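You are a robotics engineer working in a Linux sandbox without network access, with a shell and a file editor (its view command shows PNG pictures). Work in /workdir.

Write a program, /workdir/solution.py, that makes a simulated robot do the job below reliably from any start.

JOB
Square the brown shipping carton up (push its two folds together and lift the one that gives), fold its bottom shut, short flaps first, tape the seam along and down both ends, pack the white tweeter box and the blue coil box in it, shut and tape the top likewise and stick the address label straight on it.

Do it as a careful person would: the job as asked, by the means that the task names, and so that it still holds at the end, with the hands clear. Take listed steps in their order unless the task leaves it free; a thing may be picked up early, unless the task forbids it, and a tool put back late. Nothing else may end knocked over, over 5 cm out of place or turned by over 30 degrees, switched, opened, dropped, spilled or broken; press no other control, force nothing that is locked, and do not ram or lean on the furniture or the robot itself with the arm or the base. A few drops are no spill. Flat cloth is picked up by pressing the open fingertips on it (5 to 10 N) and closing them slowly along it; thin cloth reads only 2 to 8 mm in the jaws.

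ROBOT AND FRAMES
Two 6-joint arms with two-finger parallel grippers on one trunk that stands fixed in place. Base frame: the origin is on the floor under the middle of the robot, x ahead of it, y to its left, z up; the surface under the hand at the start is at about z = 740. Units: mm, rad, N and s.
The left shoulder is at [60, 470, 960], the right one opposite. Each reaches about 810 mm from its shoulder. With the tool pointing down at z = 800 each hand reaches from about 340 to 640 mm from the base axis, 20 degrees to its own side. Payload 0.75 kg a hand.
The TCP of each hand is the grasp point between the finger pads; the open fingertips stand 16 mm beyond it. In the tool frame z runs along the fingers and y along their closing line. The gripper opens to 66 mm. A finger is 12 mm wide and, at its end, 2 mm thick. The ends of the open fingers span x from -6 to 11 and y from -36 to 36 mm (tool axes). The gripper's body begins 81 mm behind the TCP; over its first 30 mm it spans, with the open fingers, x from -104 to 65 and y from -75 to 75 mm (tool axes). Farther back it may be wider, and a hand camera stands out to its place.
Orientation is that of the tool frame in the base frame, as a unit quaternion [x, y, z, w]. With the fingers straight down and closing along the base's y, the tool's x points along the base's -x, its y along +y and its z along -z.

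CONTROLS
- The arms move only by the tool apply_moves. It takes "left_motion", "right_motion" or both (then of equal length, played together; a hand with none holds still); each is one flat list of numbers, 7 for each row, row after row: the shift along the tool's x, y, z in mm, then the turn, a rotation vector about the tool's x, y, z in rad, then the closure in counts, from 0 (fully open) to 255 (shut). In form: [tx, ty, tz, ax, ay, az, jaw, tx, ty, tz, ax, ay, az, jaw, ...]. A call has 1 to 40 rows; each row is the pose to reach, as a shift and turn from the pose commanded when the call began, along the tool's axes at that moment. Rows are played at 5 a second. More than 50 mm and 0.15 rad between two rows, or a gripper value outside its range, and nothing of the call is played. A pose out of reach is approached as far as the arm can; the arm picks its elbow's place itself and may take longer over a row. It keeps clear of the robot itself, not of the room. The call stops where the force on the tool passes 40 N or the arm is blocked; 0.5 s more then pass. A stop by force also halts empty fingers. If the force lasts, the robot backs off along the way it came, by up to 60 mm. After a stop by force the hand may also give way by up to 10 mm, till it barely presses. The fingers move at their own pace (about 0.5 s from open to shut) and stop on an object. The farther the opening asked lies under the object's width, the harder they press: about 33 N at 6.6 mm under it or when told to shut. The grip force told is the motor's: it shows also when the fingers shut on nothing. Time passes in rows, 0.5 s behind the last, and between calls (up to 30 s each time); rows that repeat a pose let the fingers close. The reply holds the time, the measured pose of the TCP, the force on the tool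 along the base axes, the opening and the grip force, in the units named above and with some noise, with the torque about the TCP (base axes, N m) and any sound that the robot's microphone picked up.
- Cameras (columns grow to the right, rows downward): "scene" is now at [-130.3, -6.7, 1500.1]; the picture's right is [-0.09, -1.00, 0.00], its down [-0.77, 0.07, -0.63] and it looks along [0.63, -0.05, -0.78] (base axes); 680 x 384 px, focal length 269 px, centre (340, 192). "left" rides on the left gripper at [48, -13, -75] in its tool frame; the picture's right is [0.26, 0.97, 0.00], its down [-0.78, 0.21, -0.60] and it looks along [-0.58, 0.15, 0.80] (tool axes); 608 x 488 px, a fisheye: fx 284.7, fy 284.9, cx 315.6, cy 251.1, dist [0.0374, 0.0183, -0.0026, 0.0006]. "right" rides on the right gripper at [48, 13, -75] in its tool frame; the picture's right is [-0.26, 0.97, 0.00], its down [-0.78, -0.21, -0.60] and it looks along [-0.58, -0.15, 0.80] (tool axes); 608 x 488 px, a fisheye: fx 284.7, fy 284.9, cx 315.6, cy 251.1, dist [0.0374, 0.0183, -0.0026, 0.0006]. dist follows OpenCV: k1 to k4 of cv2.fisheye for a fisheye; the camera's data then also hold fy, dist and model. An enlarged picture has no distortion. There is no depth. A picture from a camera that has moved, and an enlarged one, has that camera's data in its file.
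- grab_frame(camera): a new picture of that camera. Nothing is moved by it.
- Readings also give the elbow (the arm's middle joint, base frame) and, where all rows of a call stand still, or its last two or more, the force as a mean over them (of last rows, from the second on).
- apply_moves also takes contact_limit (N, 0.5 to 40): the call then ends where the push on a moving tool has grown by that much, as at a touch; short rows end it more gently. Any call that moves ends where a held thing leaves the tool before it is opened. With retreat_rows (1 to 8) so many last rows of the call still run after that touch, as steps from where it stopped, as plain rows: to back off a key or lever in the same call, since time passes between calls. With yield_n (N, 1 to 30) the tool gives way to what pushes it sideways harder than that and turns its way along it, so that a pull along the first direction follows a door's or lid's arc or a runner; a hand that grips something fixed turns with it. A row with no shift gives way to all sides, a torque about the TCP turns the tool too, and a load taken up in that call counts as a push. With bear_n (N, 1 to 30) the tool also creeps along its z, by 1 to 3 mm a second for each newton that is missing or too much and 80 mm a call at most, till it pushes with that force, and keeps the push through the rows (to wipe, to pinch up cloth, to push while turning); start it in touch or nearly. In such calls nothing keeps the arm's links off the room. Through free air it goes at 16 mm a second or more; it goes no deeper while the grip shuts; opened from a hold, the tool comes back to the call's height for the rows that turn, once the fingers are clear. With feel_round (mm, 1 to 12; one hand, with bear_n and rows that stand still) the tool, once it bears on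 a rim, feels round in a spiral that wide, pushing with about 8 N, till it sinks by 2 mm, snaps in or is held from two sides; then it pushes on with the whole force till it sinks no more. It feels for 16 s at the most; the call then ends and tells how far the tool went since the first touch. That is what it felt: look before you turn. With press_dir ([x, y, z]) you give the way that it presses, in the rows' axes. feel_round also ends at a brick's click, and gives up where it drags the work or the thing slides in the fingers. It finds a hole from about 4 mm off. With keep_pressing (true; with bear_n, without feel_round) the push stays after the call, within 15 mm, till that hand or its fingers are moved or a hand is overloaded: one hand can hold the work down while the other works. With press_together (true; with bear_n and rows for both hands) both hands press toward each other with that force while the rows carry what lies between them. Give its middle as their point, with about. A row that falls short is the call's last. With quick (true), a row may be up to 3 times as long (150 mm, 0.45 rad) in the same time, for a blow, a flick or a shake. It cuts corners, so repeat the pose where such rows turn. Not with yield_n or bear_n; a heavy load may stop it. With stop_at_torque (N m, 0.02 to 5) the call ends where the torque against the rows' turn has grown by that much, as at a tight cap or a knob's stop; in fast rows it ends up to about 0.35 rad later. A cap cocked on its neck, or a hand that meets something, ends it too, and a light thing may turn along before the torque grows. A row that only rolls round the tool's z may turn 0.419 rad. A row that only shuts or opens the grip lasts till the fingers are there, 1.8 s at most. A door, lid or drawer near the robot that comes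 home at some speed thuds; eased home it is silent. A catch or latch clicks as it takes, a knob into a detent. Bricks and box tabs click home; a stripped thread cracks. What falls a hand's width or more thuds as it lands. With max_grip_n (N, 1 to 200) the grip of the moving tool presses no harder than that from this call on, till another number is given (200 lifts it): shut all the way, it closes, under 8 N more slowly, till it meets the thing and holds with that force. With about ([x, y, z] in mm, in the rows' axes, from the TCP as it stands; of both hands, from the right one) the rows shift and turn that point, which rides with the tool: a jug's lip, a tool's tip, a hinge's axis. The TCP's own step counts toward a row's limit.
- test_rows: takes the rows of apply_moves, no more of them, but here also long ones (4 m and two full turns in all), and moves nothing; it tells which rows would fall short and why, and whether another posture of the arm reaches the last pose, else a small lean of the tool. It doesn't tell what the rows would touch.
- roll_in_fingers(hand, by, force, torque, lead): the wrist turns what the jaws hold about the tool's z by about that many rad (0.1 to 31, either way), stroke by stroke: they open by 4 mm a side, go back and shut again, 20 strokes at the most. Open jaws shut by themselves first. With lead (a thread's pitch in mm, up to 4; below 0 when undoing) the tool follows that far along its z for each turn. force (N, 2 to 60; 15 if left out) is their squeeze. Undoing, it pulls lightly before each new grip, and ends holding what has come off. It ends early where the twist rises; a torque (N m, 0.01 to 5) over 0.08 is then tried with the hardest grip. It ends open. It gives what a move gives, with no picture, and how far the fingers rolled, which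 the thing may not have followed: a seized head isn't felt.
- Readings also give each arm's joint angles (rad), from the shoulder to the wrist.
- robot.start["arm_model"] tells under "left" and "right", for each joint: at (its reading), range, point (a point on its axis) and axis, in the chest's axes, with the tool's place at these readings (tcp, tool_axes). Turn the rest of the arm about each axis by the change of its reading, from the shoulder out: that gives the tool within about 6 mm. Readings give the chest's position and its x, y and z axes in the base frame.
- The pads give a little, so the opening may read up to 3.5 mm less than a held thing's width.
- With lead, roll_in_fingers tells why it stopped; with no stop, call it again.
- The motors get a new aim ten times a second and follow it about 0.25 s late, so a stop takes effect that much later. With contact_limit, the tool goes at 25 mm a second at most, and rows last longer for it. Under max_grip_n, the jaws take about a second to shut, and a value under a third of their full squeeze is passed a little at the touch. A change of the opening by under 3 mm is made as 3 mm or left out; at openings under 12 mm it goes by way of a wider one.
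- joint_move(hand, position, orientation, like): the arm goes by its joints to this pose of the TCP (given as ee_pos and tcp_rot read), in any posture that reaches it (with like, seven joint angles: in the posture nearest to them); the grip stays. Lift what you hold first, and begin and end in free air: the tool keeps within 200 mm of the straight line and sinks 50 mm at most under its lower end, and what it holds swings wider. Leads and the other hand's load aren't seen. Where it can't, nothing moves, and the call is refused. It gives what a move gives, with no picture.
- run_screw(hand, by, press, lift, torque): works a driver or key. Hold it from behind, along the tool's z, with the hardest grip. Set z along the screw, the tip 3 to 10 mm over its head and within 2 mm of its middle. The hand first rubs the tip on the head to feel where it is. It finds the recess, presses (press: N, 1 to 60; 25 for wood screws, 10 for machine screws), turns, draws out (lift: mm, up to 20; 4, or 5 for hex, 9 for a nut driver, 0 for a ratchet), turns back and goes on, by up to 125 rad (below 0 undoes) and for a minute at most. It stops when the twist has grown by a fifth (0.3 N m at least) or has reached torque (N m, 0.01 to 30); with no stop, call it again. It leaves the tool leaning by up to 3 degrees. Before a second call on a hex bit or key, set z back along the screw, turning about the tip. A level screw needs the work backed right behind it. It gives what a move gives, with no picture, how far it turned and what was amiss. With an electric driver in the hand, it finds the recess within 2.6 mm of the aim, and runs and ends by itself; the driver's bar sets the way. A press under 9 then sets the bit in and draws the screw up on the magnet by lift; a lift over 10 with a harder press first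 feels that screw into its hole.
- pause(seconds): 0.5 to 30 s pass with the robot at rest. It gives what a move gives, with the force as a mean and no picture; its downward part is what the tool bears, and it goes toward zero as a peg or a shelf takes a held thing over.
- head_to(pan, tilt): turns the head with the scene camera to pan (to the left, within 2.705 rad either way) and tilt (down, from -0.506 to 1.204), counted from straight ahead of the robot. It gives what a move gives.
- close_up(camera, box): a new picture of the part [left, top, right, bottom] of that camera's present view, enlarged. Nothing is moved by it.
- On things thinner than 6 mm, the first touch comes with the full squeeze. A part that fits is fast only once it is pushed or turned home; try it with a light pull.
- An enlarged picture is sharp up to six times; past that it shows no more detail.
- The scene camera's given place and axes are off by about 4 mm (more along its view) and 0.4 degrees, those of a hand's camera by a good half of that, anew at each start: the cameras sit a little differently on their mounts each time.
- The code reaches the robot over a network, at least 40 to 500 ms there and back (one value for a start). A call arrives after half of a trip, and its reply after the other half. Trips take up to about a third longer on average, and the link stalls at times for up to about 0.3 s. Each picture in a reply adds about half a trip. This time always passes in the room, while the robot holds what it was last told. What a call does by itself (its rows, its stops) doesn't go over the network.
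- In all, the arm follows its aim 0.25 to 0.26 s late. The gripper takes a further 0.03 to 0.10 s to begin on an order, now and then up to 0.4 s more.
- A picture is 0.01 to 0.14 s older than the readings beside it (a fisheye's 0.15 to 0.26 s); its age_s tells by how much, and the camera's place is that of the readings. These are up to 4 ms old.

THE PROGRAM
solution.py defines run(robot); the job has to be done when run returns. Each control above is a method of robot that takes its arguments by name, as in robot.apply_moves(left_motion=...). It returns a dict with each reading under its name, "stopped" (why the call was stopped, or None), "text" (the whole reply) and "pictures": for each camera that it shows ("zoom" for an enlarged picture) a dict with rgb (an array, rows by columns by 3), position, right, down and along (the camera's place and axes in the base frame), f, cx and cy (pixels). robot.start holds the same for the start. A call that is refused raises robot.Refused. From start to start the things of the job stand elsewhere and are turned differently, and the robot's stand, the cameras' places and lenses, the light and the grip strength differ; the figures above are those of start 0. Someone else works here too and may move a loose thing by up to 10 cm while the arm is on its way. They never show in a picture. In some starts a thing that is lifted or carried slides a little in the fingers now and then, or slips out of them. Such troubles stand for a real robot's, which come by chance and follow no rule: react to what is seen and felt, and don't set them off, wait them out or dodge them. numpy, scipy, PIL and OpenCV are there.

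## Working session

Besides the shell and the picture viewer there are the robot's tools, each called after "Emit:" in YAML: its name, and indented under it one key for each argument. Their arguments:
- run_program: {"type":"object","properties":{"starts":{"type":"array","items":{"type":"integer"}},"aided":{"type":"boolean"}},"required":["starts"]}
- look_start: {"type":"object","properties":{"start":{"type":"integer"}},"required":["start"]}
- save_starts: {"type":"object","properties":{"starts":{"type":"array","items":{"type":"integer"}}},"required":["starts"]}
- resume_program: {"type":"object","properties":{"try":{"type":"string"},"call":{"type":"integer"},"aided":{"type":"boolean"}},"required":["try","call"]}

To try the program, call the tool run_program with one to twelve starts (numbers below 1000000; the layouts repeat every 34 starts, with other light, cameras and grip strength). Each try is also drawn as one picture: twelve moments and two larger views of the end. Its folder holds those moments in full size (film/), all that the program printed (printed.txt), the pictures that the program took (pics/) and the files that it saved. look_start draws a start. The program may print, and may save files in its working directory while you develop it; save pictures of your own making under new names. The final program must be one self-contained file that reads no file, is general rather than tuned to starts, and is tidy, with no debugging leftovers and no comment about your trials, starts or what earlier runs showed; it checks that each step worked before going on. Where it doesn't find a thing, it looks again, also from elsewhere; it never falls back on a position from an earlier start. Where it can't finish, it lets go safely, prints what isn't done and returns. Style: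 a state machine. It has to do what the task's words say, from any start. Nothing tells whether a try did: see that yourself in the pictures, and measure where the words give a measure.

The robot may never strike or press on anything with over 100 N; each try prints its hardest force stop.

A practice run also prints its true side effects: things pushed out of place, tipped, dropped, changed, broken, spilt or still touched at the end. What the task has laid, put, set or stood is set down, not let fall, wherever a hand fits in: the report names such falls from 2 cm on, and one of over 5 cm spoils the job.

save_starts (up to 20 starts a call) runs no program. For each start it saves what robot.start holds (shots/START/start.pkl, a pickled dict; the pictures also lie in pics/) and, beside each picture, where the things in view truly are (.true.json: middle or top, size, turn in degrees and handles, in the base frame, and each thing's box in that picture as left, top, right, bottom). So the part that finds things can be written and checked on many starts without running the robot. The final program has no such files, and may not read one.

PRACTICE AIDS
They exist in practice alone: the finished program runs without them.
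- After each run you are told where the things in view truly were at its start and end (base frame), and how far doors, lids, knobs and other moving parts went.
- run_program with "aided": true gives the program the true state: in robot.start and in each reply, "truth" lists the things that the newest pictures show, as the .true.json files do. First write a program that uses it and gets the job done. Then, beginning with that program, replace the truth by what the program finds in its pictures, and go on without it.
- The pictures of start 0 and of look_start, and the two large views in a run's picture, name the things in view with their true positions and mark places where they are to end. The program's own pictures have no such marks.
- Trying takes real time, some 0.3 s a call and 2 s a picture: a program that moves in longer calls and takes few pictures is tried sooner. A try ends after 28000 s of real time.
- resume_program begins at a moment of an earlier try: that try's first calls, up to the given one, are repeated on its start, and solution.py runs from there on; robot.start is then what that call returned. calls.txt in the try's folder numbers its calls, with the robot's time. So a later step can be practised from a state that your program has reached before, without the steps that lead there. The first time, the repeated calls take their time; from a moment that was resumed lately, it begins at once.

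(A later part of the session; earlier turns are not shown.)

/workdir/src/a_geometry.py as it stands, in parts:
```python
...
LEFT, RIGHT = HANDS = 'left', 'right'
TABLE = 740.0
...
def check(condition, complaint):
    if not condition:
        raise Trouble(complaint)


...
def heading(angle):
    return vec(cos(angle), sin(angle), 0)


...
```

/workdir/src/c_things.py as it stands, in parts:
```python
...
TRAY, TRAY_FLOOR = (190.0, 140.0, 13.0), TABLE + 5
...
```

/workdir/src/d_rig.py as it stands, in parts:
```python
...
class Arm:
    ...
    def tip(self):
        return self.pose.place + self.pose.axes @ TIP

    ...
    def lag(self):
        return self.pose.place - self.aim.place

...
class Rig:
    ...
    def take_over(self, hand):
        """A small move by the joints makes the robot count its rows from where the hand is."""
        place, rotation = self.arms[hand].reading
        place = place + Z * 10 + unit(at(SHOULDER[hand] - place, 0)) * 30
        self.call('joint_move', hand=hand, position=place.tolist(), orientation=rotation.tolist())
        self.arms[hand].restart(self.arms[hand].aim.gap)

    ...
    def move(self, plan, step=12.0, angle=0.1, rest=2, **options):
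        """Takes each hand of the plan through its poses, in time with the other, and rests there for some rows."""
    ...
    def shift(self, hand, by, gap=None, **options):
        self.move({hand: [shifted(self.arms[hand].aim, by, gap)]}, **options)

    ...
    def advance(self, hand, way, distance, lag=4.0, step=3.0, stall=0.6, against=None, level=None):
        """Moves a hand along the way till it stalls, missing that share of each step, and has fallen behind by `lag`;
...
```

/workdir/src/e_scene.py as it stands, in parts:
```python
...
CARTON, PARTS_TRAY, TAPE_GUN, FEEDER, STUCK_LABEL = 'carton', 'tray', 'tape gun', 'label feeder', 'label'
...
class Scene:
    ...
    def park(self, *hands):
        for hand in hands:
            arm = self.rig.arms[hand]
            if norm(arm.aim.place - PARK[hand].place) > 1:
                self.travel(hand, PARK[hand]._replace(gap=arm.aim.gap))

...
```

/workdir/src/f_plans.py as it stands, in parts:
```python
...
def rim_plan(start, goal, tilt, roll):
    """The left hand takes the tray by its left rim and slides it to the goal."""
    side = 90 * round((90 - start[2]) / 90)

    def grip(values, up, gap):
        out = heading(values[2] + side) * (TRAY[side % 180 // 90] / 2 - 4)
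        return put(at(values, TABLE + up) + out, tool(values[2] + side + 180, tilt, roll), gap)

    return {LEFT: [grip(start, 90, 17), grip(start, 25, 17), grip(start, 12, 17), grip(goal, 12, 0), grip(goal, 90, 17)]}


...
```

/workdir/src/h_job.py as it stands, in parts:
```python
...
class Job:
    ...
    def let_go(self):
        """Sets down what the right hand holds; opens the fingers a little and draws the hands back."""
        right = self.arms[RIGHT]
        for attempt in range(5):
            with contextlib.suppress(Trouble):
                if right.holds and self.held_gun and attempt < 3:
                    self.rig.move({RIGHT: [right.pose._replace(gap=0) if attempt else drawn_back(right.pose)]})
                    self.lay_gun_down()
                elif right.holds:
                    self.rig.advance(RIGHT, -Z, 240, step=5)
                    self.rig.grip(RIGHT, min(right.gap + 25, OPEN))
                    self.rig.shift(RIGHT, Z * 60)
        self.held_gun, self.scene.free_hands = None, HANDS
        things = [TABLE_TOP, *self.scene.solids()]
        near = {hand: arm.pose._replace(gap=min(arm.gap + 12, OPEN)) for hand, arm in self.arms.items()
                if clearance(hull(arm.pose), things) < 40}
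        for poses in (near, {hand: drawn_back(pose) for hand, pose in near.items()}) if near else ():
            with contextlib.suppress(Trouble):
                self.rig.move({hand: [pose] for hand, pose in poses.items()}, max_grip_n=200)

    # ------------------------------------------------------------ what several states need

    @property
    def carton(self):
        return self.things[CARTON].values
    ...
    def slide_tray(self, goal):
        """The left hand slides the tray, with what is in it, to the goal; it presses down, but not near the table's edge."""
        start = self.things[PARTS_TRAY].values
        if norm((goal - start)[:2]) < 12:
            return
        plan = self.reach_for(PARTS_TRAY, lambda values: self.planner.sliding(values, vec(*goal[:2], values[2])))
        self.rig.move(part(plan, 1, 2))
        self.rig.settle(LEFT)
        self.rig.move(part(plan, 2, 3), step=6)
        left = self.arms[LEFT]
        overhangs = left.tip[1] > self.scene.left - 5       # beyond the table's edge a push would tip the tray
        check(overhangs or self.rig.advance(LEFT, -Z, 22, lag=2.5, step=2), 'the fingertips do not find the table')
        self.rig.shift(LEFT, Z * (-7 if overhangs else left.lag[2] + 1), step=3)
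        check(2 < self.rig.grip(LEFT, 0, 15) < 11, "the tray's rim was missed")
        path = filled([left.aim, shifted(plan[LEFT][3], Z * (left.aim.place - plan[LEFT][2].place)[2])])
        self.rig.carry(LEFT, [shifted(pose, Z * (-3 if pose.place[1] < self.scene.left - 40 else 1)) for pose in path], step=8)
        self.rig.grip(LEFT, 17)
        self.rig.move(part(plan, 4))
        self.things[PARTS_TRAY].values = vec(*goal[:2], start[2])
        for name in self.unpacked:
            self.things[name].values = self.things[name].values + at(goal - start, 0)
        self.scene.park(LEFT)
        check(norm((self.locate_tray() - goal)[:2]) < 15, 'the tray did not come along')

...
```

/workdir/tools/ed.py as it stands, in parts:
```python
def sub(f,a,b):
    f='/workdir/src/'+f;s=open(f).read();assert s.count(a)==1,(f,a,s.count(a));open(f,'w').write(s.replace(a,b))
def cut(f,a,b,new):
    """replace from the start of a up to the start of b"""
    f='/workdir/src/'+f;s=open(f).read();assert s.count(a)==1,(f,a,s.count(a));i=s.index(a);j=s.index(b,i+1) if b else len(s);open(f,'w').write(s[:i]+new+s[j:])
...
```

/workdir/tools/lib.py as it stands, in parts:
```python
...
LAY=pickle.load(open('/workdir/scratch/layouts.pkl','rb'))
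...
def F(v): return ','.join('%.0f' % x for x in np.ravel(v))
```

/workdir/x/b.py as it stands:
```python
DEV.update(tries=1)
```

View /workdir/runs/129_start220/film.png

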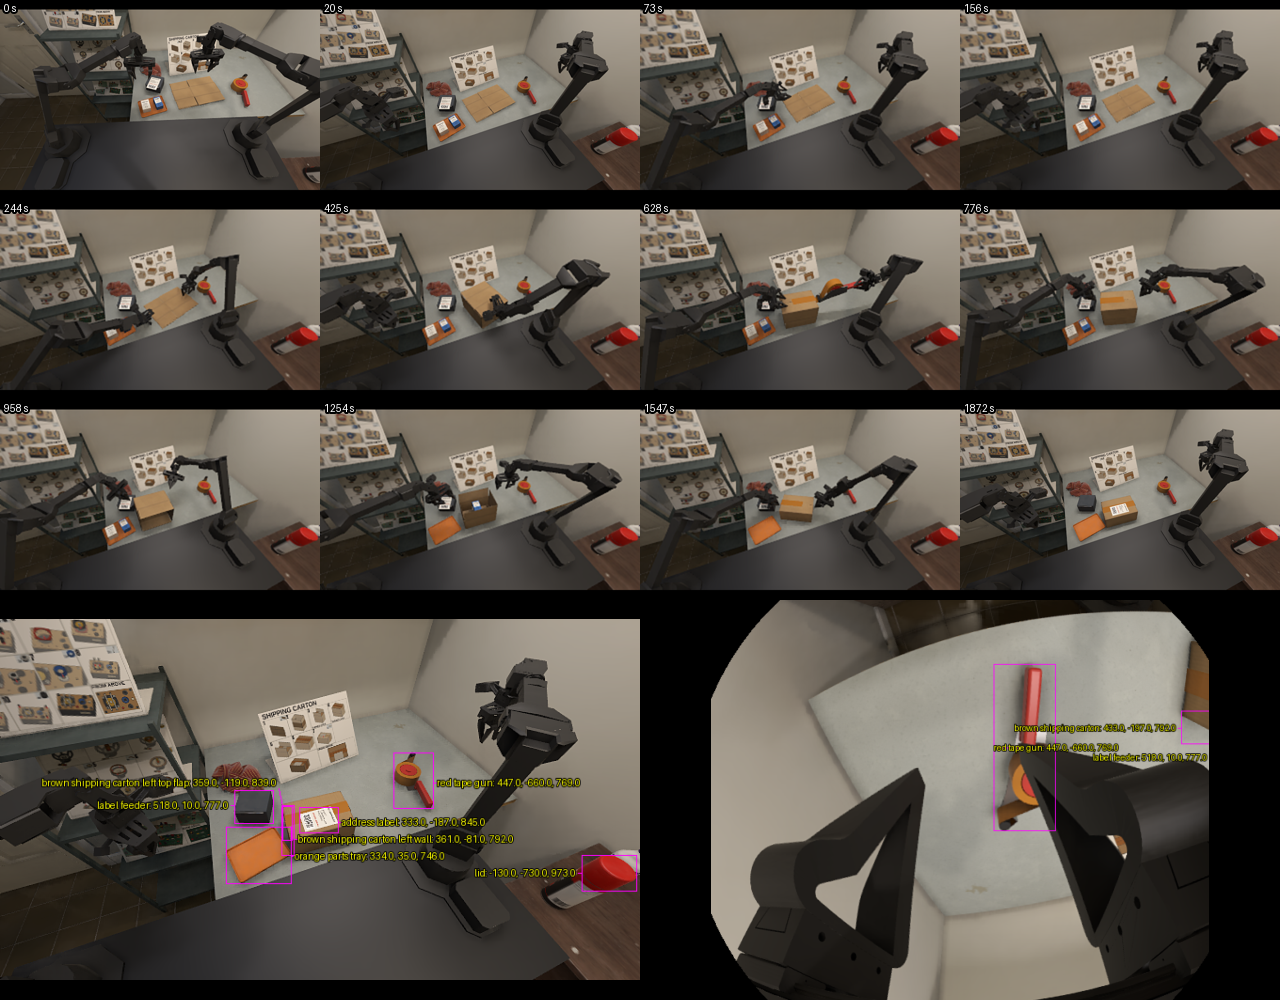

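```bash
cd /workdir; grep -c joint_move runs/12[789]_*/calls.txt | grep -v ':2$'; head -5 runs/129_start220/calls.txt | cut -c1-300; sed -n '488,492p' runs/129_start220/calls.txt | cut -c1-300; grep -n "^TRAY\|TRAY_FLOOR =\|^BOXES" src/*.py
```

```text
runs/127_start155/calls.txt:4
runs/127_start162/calls.txt:10
runs/127_start165/calls.txt:3
runs/127_start166/calls.txt:3
runs/127_start168/calls.txt:3
runs/128_start165/calls.txt:4
runs/129_start211/calls.txt:3
runs/129_start218/calls.txt:3
runs/129_start220/calls.txt:4
1 1.6 s joint_move
2 2.4 s joint_move
3 7.2 s apply_moves
4 15.8 s apply_moves
5 16.8 s apply_moves
488 1052.2 s apply_moves
489 1053.3 s apply_moves
490 1055.3 s apply_moves
491 1055.4 s close_up
492 1055.8 s close_up
src/c_things.py:10:BOXES = {'white': (56.0, 75.0, 48.0), 'blue': (50.0, 85.0, 40.0)}
src/c_things.py:11:TRAY, TRAY_FLOOR = (190.0, 140.0, 13.0), TABLE + 5
```

```bash
cd /workdir; for r in 129_start220 129_start211 129_start218 127_start168 128_start165; do for n in $(grep joint_move runs/$r/calls.txt | awk '$1>2{print $1}'); do echo "== $r $n"; awk -v n=$n '($1=="m"||$1=="!"||$1=="STATE"){k=($1=="STATE")?$3:$2; if (k>=n-2 && k<=n+3) print}' runs/$r/log.txt | cut -c1-110; done; done; echo; awk '$1=="m" && $2>520 && $2<640' runs/129_start220/log.txt | grep " l " | cut -c1-70 | head -30
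```

```text
== 129_start220 222
  m 221 l 243,-126,1018 lag 0,-1,-15 g0 F11,-24,4
  m 223 l 244,-124,1033 lag 1,2,0 g0 F-8,21,-7
  m 224 r 470,-120,1031 lag 3,2,-2 g0 F-9,-7,-2
== 129_start220 574
  m 573 l 340,-149,913 lag -1,5,-21 g0 F-10,22,0
  m 575 l 340,-154,940 lag -0,1,5 g0 F-14,22,-1
  m 576 r 346,-431,939 lag 3,-1,4 g0 F-1,-0,6
== 129_start211 227
  m 226 l 249,-132,1015 lag 2,-3,-18 g0 F10,-24,4
  m 228 l 248,-128,1031 lag -0,1,-2 g0 F-5,11,-0
  m 229 r 477,-122,1030 lag 5,0,-3 g0 F-18,-11,-8
== 129_start218 226
  m 225 l 249,-110,1018 lag 2,-3,-15 g0 F10,-19,4
  m 227 l 248,-105,1031 lag 1,2,-2 g0 F-6,17,-5
  m 228 r 473,-104,1029 lag 2,5,-4 g0 F-11,-4,-3
== 127_start168 209
  m 208 l 258,-128,1017 lag 2,-3,-16 g0 F11,-22,4
  m 210 l 257,-123,1035 lag -0,3,2 g0 F-6,11,-2
  m 211 r 486,-133,1029 lag 4,2,-4 g0 F-16,-8,-6
== 128_start165 242
== 128_start165 560
  m 559 l 373,-88,977 lag 1,-4,-16 g60 F-12,15,-2
  m 561 l 371,-81,999 lag -1,3,6 g60 F-13,17,-4

  m 521 l 305,179,761 lag -4,2,-4 g18 F2,-3,-9
  m 522 l 307,179,764 lag -1,2,-1 g18 F-0,-2,-8
  m 523 l 307,180,749 lag -1,3,-3 g18 F-6,5,6
  m 528 l 308,180,744 lag -0,3,-1 g18 F-3,2,-2
  m 529 l 310,177,746 lag 2,1,0 g6 F-4,-0,0
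  m 530 l 294,156,745 lag 6,9,-1 g6 F-4,18,15
  m 531 l 294,156,745 lag 6,9,-1 g17 F1,-1,2
  m 532 l 290,149,830 lag 1,2,-0 g17 F-0,1,-12
  m 533 l 240,231,1020 lag -0,1,-4 g17 F3,-1,-8
  m 573 l 340,-149,913 lag -1,5,-21 g0 F-10,22,0
  m 575 l 340,-154,940 lag -0,1,5 g0 F-14,22,-1
  m 580 l 341,-165,829 lag -0,-1,4 g0 F-10,19,4 r 346,-421,827 lag 2,-
  m 581 l 340,-165,825 lag -1,-1,-0 g0 F-11,17,4 r 344,-420,824 lag 1,
  m 582 l 340,-164,824 lag -1,0,-1 g0 F-8,12,3
  m 583 l 343,-178,825 lag 2,-0,0 g0 F-16,29,4
  m 595 l 352,-63,836 lag -0,-3,11 g0 F12,-17,-7 r 345,-301,821 lag 0,
  m 596 l 351,-52,944 lag -2,0,8 g0 F-1,-0,-9 r 344,-308,932 lag 0,0,-
  m 599 l 370,-19,957 lag -2,-1,11 g66 F1,1,-9
  m 604 l 372,-29,885 lag 1,-1,3 g66 F4,-3,6 r 364,-344,892 lag 2,-3,3
  m 605 l 370,-28,880 lag -1,-0,-1 g66 F-5,8,2 r 361,-341,889 lag 0,0,
  m 606 l 371,-29,889 lag -1,-1,8 g66 F11,-18,-4
  m 607 l 371,-29,883 lag -0,-1,1 g66 F-10,14,2
  m 608 l 372,-92,803 lag 2,-5,11 g66 F5,-13,4 r 365,-282,801 lag 2,1,
  m 609 l 372,-87,800 lag 0,0,0 g31 F5,-8,-0 r 364,-286,799 lag 0,0,0 
  m 610 l 375,-80,799 lag 0,0,0 g18 F0,-1,1 r 363,-286,806 lag 0,0,0 g
  m 611 l 371,-88,785 lag 1,-2,-10 g66 F-11,18,5 r 364,-283,808 lag 1,
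  m 612 l 368,-92,925 lag -2,-3,-10 g66 F-2,1,-9 r 360,-279,946 lag -3
  m 614 l 245,-128,949 lag -1,-2,-10 g0 F9,-21,-0
  m 619 l 243,-129,890 lag -3,-3,-12 g0 F3,-4,7 r 471,-122,908 lag 0,0
  m 620 l 246,-127,890 lag -1,-1,-12 g0 F9,-22,-4 r 471,-122,903 lag 1
```

```bash
cd /workdir/tools; python3 - <<'E'
from ed import *
sub(P,'''    def grip(values, up, gap):
        out = heading(values[2] + side) * (TRAY[side % 180 // 90] / 2 - 4)
''','''    def grip(values, up, gap):
        out = heading(values[2] + side) * (TRAY[side % 180 // 90] / 2 + (1 if values is start else -4))
''')
sub(P,"grip(start, 90, 17), grip(start, 25, 17), grip(start, 12, 17), grip(goal, 12, 0)","grip(start, 90, 27), grip(start, 25, 27), grip(start, 12, 27), grip(goal, 12, 0)")
cut(J,"        overhangs = left.tip[1]","        check(2 < self.rig.grip(LEFT, 0, 15)",'''        if left.tip[1] < self.scene.left - 5:
            check(self.rig.advance(LEFT, -Z, 22, lag=2.5, step=2), 'the fingertips do not find the table')
            self.rig.shift(LEFT, Z * (left.lag[2] + 1), step=3)
        else:       # beyond the table's edge a push would tip the tray
            self.rig.shift(LEFT, Z * np.clip(TABLE + 6 - left.tip[2], -8, 2), step=3)
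''')
sub(J,'''                self.rig.move({hand: [pose] for hand, pose in poses.items()}, max_grip_n=200)
''','''                self.rig.move({hand: [pose] for hand, pose in poses.items()}, max_grip_n=200)
        for hand in HANDS:
            with contextlib.suppress(Trouble):
                self.scene.park(hand)
                self.rig.take_over(hand)
''')
sub(J,"opens the fingers a little and draws the hands back.","opens the fingers a little, draws the hands back and parks them.")
E
cd ..; grep -n "def slide_tray" -A 24 src/h_job.py | tail -16; python3 tools/build.py x/b.py; python3 tools/mock.py 4 2>&1 | tail -5 | cut -c1-600; cat tools/mock.py; cat tools/lib.py
```

```text
122-        left = self.arms[LEFT]
123-        if left.tip[1] < self.scene.left - 5:
124-            check(self.rig.advance(LEFT, -Z, 22, lag=2.5, step=2), 'the fingertips do not find the table')
125-            self.rig.shift(LEFT, Z * (left.lag[2] + 1), step=3)
126-        else:       # beyond the table's edge a push would tip the tray
127-            self.rig.shift(LEFT, Z * np.clip(TABLE + 6 - left.tip[2], -8, 2), step=3)
128-        check(2 < self.rig.grip(LEFT, 0, 15) < 11, "the tray's rim was missed")
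129-        path = filled([left.aim, shifted(plan[LEFT][3], Z * (left.aim.place - plan[LEFT][2].place)[2])])
130-        self.rig.carry(LEFT, [shifted(pose, Z * (-3 if pose.place[1] < self.scene.left - 40 else 1)) for pose in path], step=8)
131-        self.rig.grip(LEFT, 17)
132-        self.rig.move(part(plan, 4))
133-        self.things[PARTS_TRAY].values = vec(*goal[:2], start[2])
134-        for name in self.unpacked:
135-            self.things[name].values = self.things[name].values + at(goal - start, 0)
136-        self.scene.park(LEFT)
137-        check(norm((self.locate_tray() - goal)[:2]) < 15, 'the tray did not come along')
survey 0 | make_room 6 | lay_out 18 | lay_out: there is no room to square the carton
calls 20
mock 4 calls 20 rows 184 pics 1
"""kinematic dry run of solution.py: python3 tools/mock.py START..."""
import sys,pickle,runpy,json,os,glob,numpy as np
from scipy.spatial.transform import Rotation as Rot
G=runpy.run_path('/workdir/solution.py');forward,inverse,Pose,HANDS=[G[k] for k in ('forward','inverse','Pose','HANDS')]
class Mock:
    mock=True
    class Refused(Exception): pass
    def __init__(s,n):
        s.number=n;s.start=pickle.load(open(f'/workdir/shots/{n}/start.pkl','rb'));s.st=dict(s.start);s.n=0;s.rows=0;s.pics=0;s.st['stopped']=None
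    def out(s): s.n+=1;return dict(s.st)
    def apply_moves(s,**k):
        for h in HANDS:
            if h+'_motion' in k:
                r=np.array(k[h+'_motion']).reshape(-1,7);P=forward(h,np.delete(s.st[h+'_joint angles'],2));x=r[-1]
                assert len(r)<=40 and (r[:,6]>=0).all() and (r[:,6]<=255).all()
                assert np.linalg.norm(np.diff(np.vstack([[0]*3,r[:,:3]]),axis=0),axis=1).max()<50
                s.st[h+'_joint angles']=list(np.insert(inverse(h,Pose(P.place+P.axes@x[:3],P.axes@Rot.from_rotvec(x[3:6]).as_matrix())),2,0));s.st[h+'_finger_gap']=66*(1-x[6]/255)
        s.rows+=len(r);return s.out()
    def joint_move(s,**k): return s.out()
    def pause(s,**k): return s.out()
    head_to=pause
    def grab_frame(s,**k): s.pics+=1;return s.out()
    def close_up(s,**k): r=s.grab_frame();r['pictures']={'zoom':r['pictures']['scene']};return r
os.chdir('/workdir/scratch')
for n in (sys.argv[1:] if sys.argv[1]!='all' else range(34)):
    m=Mock(int(n));G['run'](m);print('mock',n,'calls',m.n,'rows',m.rows,'pics',m.pics)
"""dev helper: from lib import * gives the program's names plus drawing aids"""
import glob as _g,pickle,json,time,sys,os
for _f in sorted(_g.glob('/workdir/src/[a-y]_*.py')): exec(compile(open(_f).read(),_f,'exec'),globals())
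np.set_printoptions(precision=1,suppress=True,linewidth=200)
def loadpic(f):
    c=json.load(open(f.replace('.png','.json')))
    for k in ('position','right','down','along'): c[k]=np.array(c[k])
    c['rgb']=cv2.imread(f)[:,:,::-1].copy();c['maps']={};c['cast']=0.03;return c
def draw(pic,solids,col=(0,255,0),im=None):
    if im is None: im=np.ascontiguousarray(pic['rgb'][:,:,::-1]).copy()
    for p in outline(pic,solids,(),3).pixels: im[int(p[1]),int(p[0])]=col
    return im
def wire(pic,solids,col=(0,255,0),im=None):
    if im is None: im=np.ascontiguousarray(pic['rgb'][:,:,::-1]).copy()
    for s in solids:
        c=corners(s)
        for a,b in s.shape.edges:
            P=project(pic,np.linspace(c[a],c[b],6))
            if np.abs(P).max()<5000: cv2.polylines(im,[(P*16-8).astype(np.int32)],False,col,1,cv2.LINE_AA,4)
    return im
def mont(ims,cols,scale=1,out='/workdir/scratch/m.png'):
    H=max(i.shape[0] for i in ims);W=max(i.shape[1] for i in ims);rows=-(-len(ims)//cols);M=np.zeros((rows*H,cols*W,3),np.uint8)
    for k,i in enumerate(ims): M[k//cols*H:k//cols*H+i.shape[0],k%cols*W:k%cols*W+i.shape[1]]=i
    cv2.imwrite(out,cv2.resize(M,None,fx=scale,fy=scale,interpolation=cv2.INTER_AREA))
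def truth_of(s):
    T={}
    for c in ('scene','left','right'):
        for t in json.load(open(f'/workdir/shots/{s}/pics/000_{c}.true.json'))['things']: T[t['name'].replace('brown shipping carton','C').strip()]=t
    return T
def hits(pic,solids,others=(),reach=4,k=2,crop=True,pad=25):
    """contour points: green = edge found within 2px, red = not, blue = hidden"""
    L=outline(pic,solids,others,5);off,good,hid=edges_near(pic,L,reach)
    im=cv2.resize(np.ascontiguousarray(pic['rgb'][:,:,::-1]),None,fx=k,fy=k,interpolation=cv2.INTER_CUBIC)
    for p,n,o,g,h in zip(L.pixels,L.normals,off,good,hid):
        cv2.circle(im,tuple((p*k).astype(int)),1,(0,255,0) if g and abs(o)<2 else (0,255,255) if g else (255,0,0) if h else (0,0,255),-1)
    if crop and len(L.pixels):
        a=np.maximum(L.pixels.min(0)-pad,0).astype(int)*k;b=(L.pixels.max(0)+pad).astype(int)*k;im=im[a[1]:b[1],a[0]:b[0]]
    return im
def truevals(T):
    V={}
    for k,nm in ((CARTON,'C'),(PARTS_TRAY,'orange parts tray'),('white','white tweeter box'),('blue','blue coil box'),(TAPE_GUN,'red tape gun'),(FEEDER,'address label')):
        if nm in T:
            c=vec(*T[nm]['centre']);y=T[nm]['yaw']
            if k==CARTON: c=c+75*heading(y)
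            if k==TAPE_GUN: c=vec(*T[nm]['handles'][0])
            if k==FEEDER: y+=90
            V[k]=vec(c[0],c[1],y)
    return V
def models(): return {CARTON:flat_carton,PARTS_TRAY:tray,'white':functools.partial(box,'white'),'blue':functools.partial(box,'blue'),TAPE_GUN:resting_gun,FEEDER:feeder}
def fitin(im,W,H):
    s=min(W/im.shape[1],H/im.shape[0]);return cv2.resize(im,None,fx=s,fy=s,interpolation=cv2.INTER_AREA)
lying_gun=resting_gun
import types as _t
class _U(pickle.Unpickler):
    def persistent_load(s,k): return None if k=='ROBOT' else globals()[k]
def rundir(r): return sorted(_g.glob('/workdir/runs/%s*'%r))[-1]
def loadfit(r,n):
    thing,pics,others,f=_U(open('%s/fit%s.pkl'%(rundir(r),n),'rb')).load()
    for p in pics: p['rgb']=cv2.imdecode(p['rgb'],1);p.setdefault('cast',colour_cast({'rgb':cv2.imread('%s/pics/000_%s.png'%(rundir(r),p['camera']))[:,:,::-1].copy()}) if os.path.exists(rundir(r)+'/pics/000_scene.png') else 0.03)
    return thing,pics,others,f
def loadjob(r,n): return _U(open('%s/m%s.pkl'%(rundir(r),n),'rb')).load()
def why(hand,poses):
    """what limits a path"""
    worst=(1e9,)
    for i,(a,b) in enumerate(zip(poses,poses[1:])):
        for p in filled([a,b]):
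            q,w,pts=inverse(hand,p),wrist(hand,p),hull(p)
            c={**{'q%dlo'%(k+1):np.degrees(q-LOWEST)[k] for k in range(6)},**{'q%dhi'%(k+1):np.degrees(HIGHEST-q)[k] for k in range(6)},'rad':(np.hypot(w[0],w[1])-175)/3,'plat':(np.maximum(pts[:,0]-PLATFORM[0],pts[:,2]-PLATFORM[2]).min()-5)/3}
            k=min(c,key=c.get);worst=min(worst,(c[k],k,i))
    return '%3.0f %s@%d'%worst
LAY=pickle.load(open('/workdir/scratch/layouts.pkl','rb'))
def scene_of(n,away=True):
    V,edges=LAY[n];sc=Scene(None);sc.things.update({k:Thing(m,V[k]) for k,m in models().items()});sc.front,sc.left,sc.back=edges;pl=Planner(sc)
    if away:
        t=sc.things[PARTS_TRAY].values.copy();d=pl.tray_away(t)-t
        for k in (PARTS_TRAY,*BOXES): sc.things[k].values=sc.things[k].values+d
    return sc,pl
def F(v): return ','.join('%.0f' % x for x in np.ravel(v))
```

Emit:
look_start:
  start: 4

```text
clock: 0.0
left_ee_pos: [288.3, -24.1, 979.6]
left_tcp_rot: [0.001, 1.0, 0.006, -0.004]
left_ft_force: [0.4, -1.2, 0.3]
left_moment: [0.06, 0.04, 0.01]
left_finger_gap: 66.0
left_grasp_force: 0.0
left_joint angles: [1.136, 0.761, 0.0, 0.665, 0.002, 1.73, 1.134]
left_elbow: [164.9, 243.1, 1136.1]
right_ee_pos: [348.3, -412.3, 1000.8]
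right_tcp_rot: [-0.001, 1.0, -0.001, -0.004]
right_ft_force: [0.1, 0.6, 0.2]
right_moment: [0.03, 0.08, -0.02]
right_finger_gap: 66.0
right_grasp_force: 0.1
right_joint angles: [0.197, -0.187, 0.0, 1.977, 0.0, 1.36, 0.194]
right_elbow: [62.9, -469.0, 1266.1]
chest position: [0.0, -0.1, 959.8]
chest axes: [[1.0, 0.0, 0.0], [0.0, 1.0, 0.0], [0.0, 0.0, 1.0]]
head pan, tilt: [-0.281, 0.824]
pictures: runs/130_start4/pics/000_scene.png, runs/130_start4/pics/000_right.png, runs/130_start4/pics/000_left.png
```

View /workdir/runs/130_start4/pics/000_scene.png

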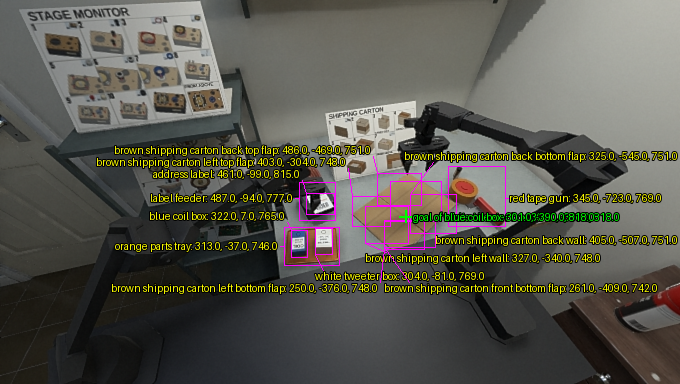

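```bash
cd /workdir/tools; python3 - <<'E'
from lib import *
for n in range(34):
    V,e=LAY[n]; print(n,*[k[:4]+' '+F(V[k]) for k in (CARTON,PARTS_TRAY,FEEDER,TAPE_GUN)],F(e))
E
cat ../src/c_things.py | sed -n 1,110p
```

```text
0 cart 413,-362,-74 tray 378,-32,88 labe 518,11,-8 tape 342,-677,0 205,190,590
1 cart 454,-299,16 tray 329,-41,-75 labe 487,66,-2 tape 386,-674,0 205,190,666
2 cart 488,-363,-83 tray 454,45,77 labe 606,-27,-13 tape 421,-625,-11 315,185,636
3 cart 437,-357,-69 tray 326,-3,-101 labe 473,86,1 tape 308,-673,6 205,185,622
4 cart 373,-439,-65 tray 313,-37,79 labe 461,-99,10 tape 254,-748,5 205,80,590
5 cart 515,-287,-53 tray 435,58,-86 labe 584,92,-28 tape 489,-668,-2 315,190,727
6 cart 431,-354,-93 tray 404,14,-94 labe 547,42,8 tape 394,-742,23 275,195,590
7 cart 436,-371,-58 tray 347,-1,103 labe 509,70,-20 tape 382,-716,17 205,195,640
8 cart 491,-390,-77 tray 348,-3,171 labe 513,36,2 tape 372,-703,7 205,185,655
9 cart 465,-291,-87 tray 350,42,70 labe 515,49,-15 tape 328,-655,10 205,185,601
10 cart 402,-334,-114 tray 366,-11,97 labe 508,36,-10 tape 382,-695,21 205,190,592
11 cart 416,-413,-98 tray 380,-88,-168 labe 556,-23,5 tape 454,-750,25 265,145,590
12 cart 385,-294,85 tray 328,17,90 labe 465,41,7 tape 286,-729,19 205,185,590
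13 cart 369,-296,-97 tray 326,27,-91 labe 490,-5,7 tape 313,-652,2 205,190,590
14 cart 401,-388,-94 tray 336,6,-165 labe 508,-14,-11 tape 384,-772,10 225,140,590
15 cart 401,-361,-127 tray 329,-20,98 labe 498,46,27 tape 331,-727,8 225,190,613
16 cart 457,-310,-79 tray 334,35,-74 labe 494,20,-20 tape 353,-650,-14 205,190,616
17 cart 446,-356,-84 tray 335,-29,-98 labe 499,25,0 tape 338,-680,5 205,185,591
18 cart 423,-439,-74 tray 310,-45,-90 labe 462,3,2 tape 325,-746,14 220,150,594
19 cart 508,-414,-101 tray 385,-20,-90 labe 549,-25,0 tape 388,-730,5 255,140,668
20 cart 392,-388,-105 tray 364,-18,3 labe 512,-11,0 tape 324,-658,-9 205,180,590
21 cart 403,-364,-66 tray 347,-4,100 labe 510,22,16 tape 360,-706,15 205,185,592
22 cart 455,-307,-70 tray 340,62,-176 labe 510,32,-3 tape 329,-683,3 205,190,636
23 cart 386,-380,-80 tray 345,-62,3 labe 527,36,2 tape 394,-705,10 205,190,590
24 cart 511,-353,-103 tray 409,-13,-103 labe 568,2,13 tape 444,-676,-13 315,195,677
25 cart 420,-430,-90 tray 311,-106,90 labe 499,-25,0 tape 338,-730,5 205,145,590
26 cart 367,-429,-111 tray 351,-54,-73 labe 519,7,4 tape 389,-705,-1 205,180,590
27 cart 405,-320,-73 tray 335,66,95 labe 507,14,-33 tape 371,-628,10 205,190,590
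28 cart 384,-365,-93 tray 352,46,-96 labe 502,72,17 tape 321,-614,-11 205,185,590
29 cart 451,-366,-96 tray 370,-65,-91 labe 510,5,8 tape 360,-673,-7 205,185,595
30 cart 411,-393,-91 tray 339,-65,-23 labe 517,-3,-9 tape 386,-709,3 205,185,590
31 cart 515,-372,-76 tray 388,-33,-96 labe 530,-18,-8 tape 384,-749,15 270,145,682
32 cart 421,-320,-82 tray 358,23,180 labe 515,-22,-14 tape 315,-661,-2 205,195,590
33 cart 460,-382,-92 tray 357,69,-180 labe 507,-16,-1 tape 338,-728,5 230,195,593


# ---------------------------------------------------------------- the things of the job
# Each model turns [x, y, yaw, ...] into solids.

LENGTH, WIDTH, WALL, FLAP, CARD = 220.0, 150.0, 101.0, 74.0, 3.5
LONG_HINGE, SHORT_HINGE = 52.0, 48.0            # from the middle of the walls
SPRUNG = 53.0                                   # the angle that a folded long flap springs back to
FLAT_LENGTH, FLAT_WIDTH = 370.0, 252.5
BOXES = {'white': (56.0, 75.0, 48.0), 'blue': (50.0, 85.0, 40.0)}
TRAY, TRAY_FLOOR = (190.0, 140.0, 13.0), TABLE + 5
LABEL, FEEDER_TOP = (115.0, 76.5), TABLE + 75
HANDLE = vec(-234.5, 33.5, 0)                   # in the gun's axes: from the roller, x along the handle
GUN_RESTS = [(0, 0), (180, 0), (-90, -20.6), (-90, 49.4)]       # roll and pitch: on either side, or upright on the tape


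def placed(values, z, parts):
    axes = turn(Z, values[2])
    return [Solid(at(values, z) + axes @ vec(*offset), axes, shape, colour) for offset, shape, colour in parts]


def flat_carton(values):
    """About its middle; the yaw points from the short top panel to the long one."""
    return placed(values, TABLE, [((-75, 0, 1.75), block(218, FLAT_WIDTH, CARD), 'card'),
                                  ((75, 0, 10.5), block(219, FLAT_WIDTH, CARD), 'card'),
                                  ((0.5, 0, 5.5), block(FLAT_LENGTH - 1, 245, 5), 'card')])


def tube(middle, axes, shear, upper, lower):
    """The opened carton: x runs along the long walls, z along the tube. The flaps at its two ends are folded
    inward by the angles in `upper` and `lower`, in the order -x, +x, -y, +y."""
    across = heading(shear)
    solids = []
    for k, (offset, along, length, hinge) in enumerate([
            (-X * LENGTH / 2, -across, WIDTH, SHORT_HINGE), (X * LENGTH / 2, across, WIDTH, SHORT_HINGE),
            (-across * WIDTH / 2, X, LENGTH, LONG_HINGE), (across * WIDTH / 2, -X, LENGTH, LONG_HINGE)]):
        out = np.cross(along, Z)
        wall = np.stack([along, -out, Z], 1)
        solids.append(Solid(middle + axes @ (offset + out * CARD / 2), axes @ wall, block(length + 3, CARD, WALL), 'card'))
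        for end, angle in ((1, upper[k]), (-1, lower[k])):
            flap = wall @ turn(X, -end * angle)
            place = offset + Z * end * hinge + flap @ vec(0, -CARD / 2, end * FLAP / 2)
            solids.append(Solid(middle + axes @ place, axes @ flap, block(length - 4, CARD, FLAP), 'card'))
    return solids


def lying_carton(values, shut=False):
    """About the long wall that it lies on: [x, y, yaw, shear]. Its far end may be shut."""
    middle = Frame(values)(WIDTH / 2 * cos(values[3]), 0, CARD + WIDTH / 2 * sin(values[3]))
    return tube(middle, turn(Z, values[2]) @ turn(X, 90), values[3], [0] * 4, [90 * shut] * 4)


def wall_middle(on_flaps):
    return TABLE + LONG_HINGE + (FLAP if on_flaps else 0.3)


def standing_carton(values, on_flaps):
    """On its top flaps or on its shut bottom: [x, y, yaw, four upper flap angles, shear]. Folded flaps keep it square."""
    shear = values[7] if on_flaps and values[3] < 45 else 90
    return tube(at(values, wall_middle(on_flaps)), turn(Z, values[2]), shear, values[3:7], [90 * (not on_flaps)] * 4)


def shut_carton(values):
    return standing_carton([*values, 90, 90, 90, 90], False)


def tray(values):
    rim = tuple((x * (TRAY[0] / 2 - 13) + 13 * cos(a + b), y * (TRAY[1] / 2 - 13) + 13 * sin(a + b))
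                for a, x, y in ((0, 1, 1), (90, -1, 1), (180, -1, -1), (270, 1, -1)) for b in (0, 45, 90))
    return placed(values, TABLE, [((0, 0, 8), prism(rim, 5), 'orange')])


def box(name, values, floor=TRAY_FLOOR):
    width, length, height = BOXES[name]
    top = (0, block(width, length, 1)) if name == 'white' else (12.3, block(43, 45, 1))
    return placed(values, floor, [((0, 0, height / 2 - 0.5), block(width, length, height - 1), name),
                                  ((0, top[0], height - 0.5), top[1], 'bright')])


def feeder(values):
    """About the label's middle; the yaw points from the label's free end into the feeder."""
    return placed(values, TABLE, [((30, 0, 36), block(108, 118, 72), 'dark'), ((0, 0, 75), block(*LABEL, 0.5), 'bright')])


def label(middle, axes):
    return [Solid(middle, axes, block(*LABEL, 0.5), 'white')]


def stuck_label(values):
    return label(at(values, wall_middle(False) + LONG_HINGE + CARD), turn(Z, values[2]))


def gun(roller, axes):
    """The tape gun about its roller; z points to the side that is up as it lies."""
    plate = prism(((6, 2), (-75, 72), (-180, 72), (-180, 18), (-5, -6)), 3)
    parts = [((-105.5, 59, 1.5), drum(53.7, 47), 'orange'), (HANDLE + X * 3, block(124, 21, 31), 'red'),
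             ((0, 0, -27.5), plate, None), ((0, 0, 0), drum(12, 52), None), ((-105.5, 59, 27), block(14, 14, 4), None)]
    return [Solid(roller + axes @ vec(*offset), axes, shape, colour) for offset, shape, colour in parts]


def resting_gun(values):
    """About the middle of its handle: [x, y, yaw], and after a fall also its roll and pitch."""
    roll, pitch = values[3:] if len(values) > 3 else (0, 0)
    axes = turn(Z, values[2]) @ turn(Y, pitch) @ turn(X, roll)
    lowest = min(corners(solid)[:, 2].min() for solid in gun(-axes @ HANDLE, axes) if solid.colour != 'red')
    return gun(at(values, TABLE - lowest) - axes @ HANDLE, axes)
```

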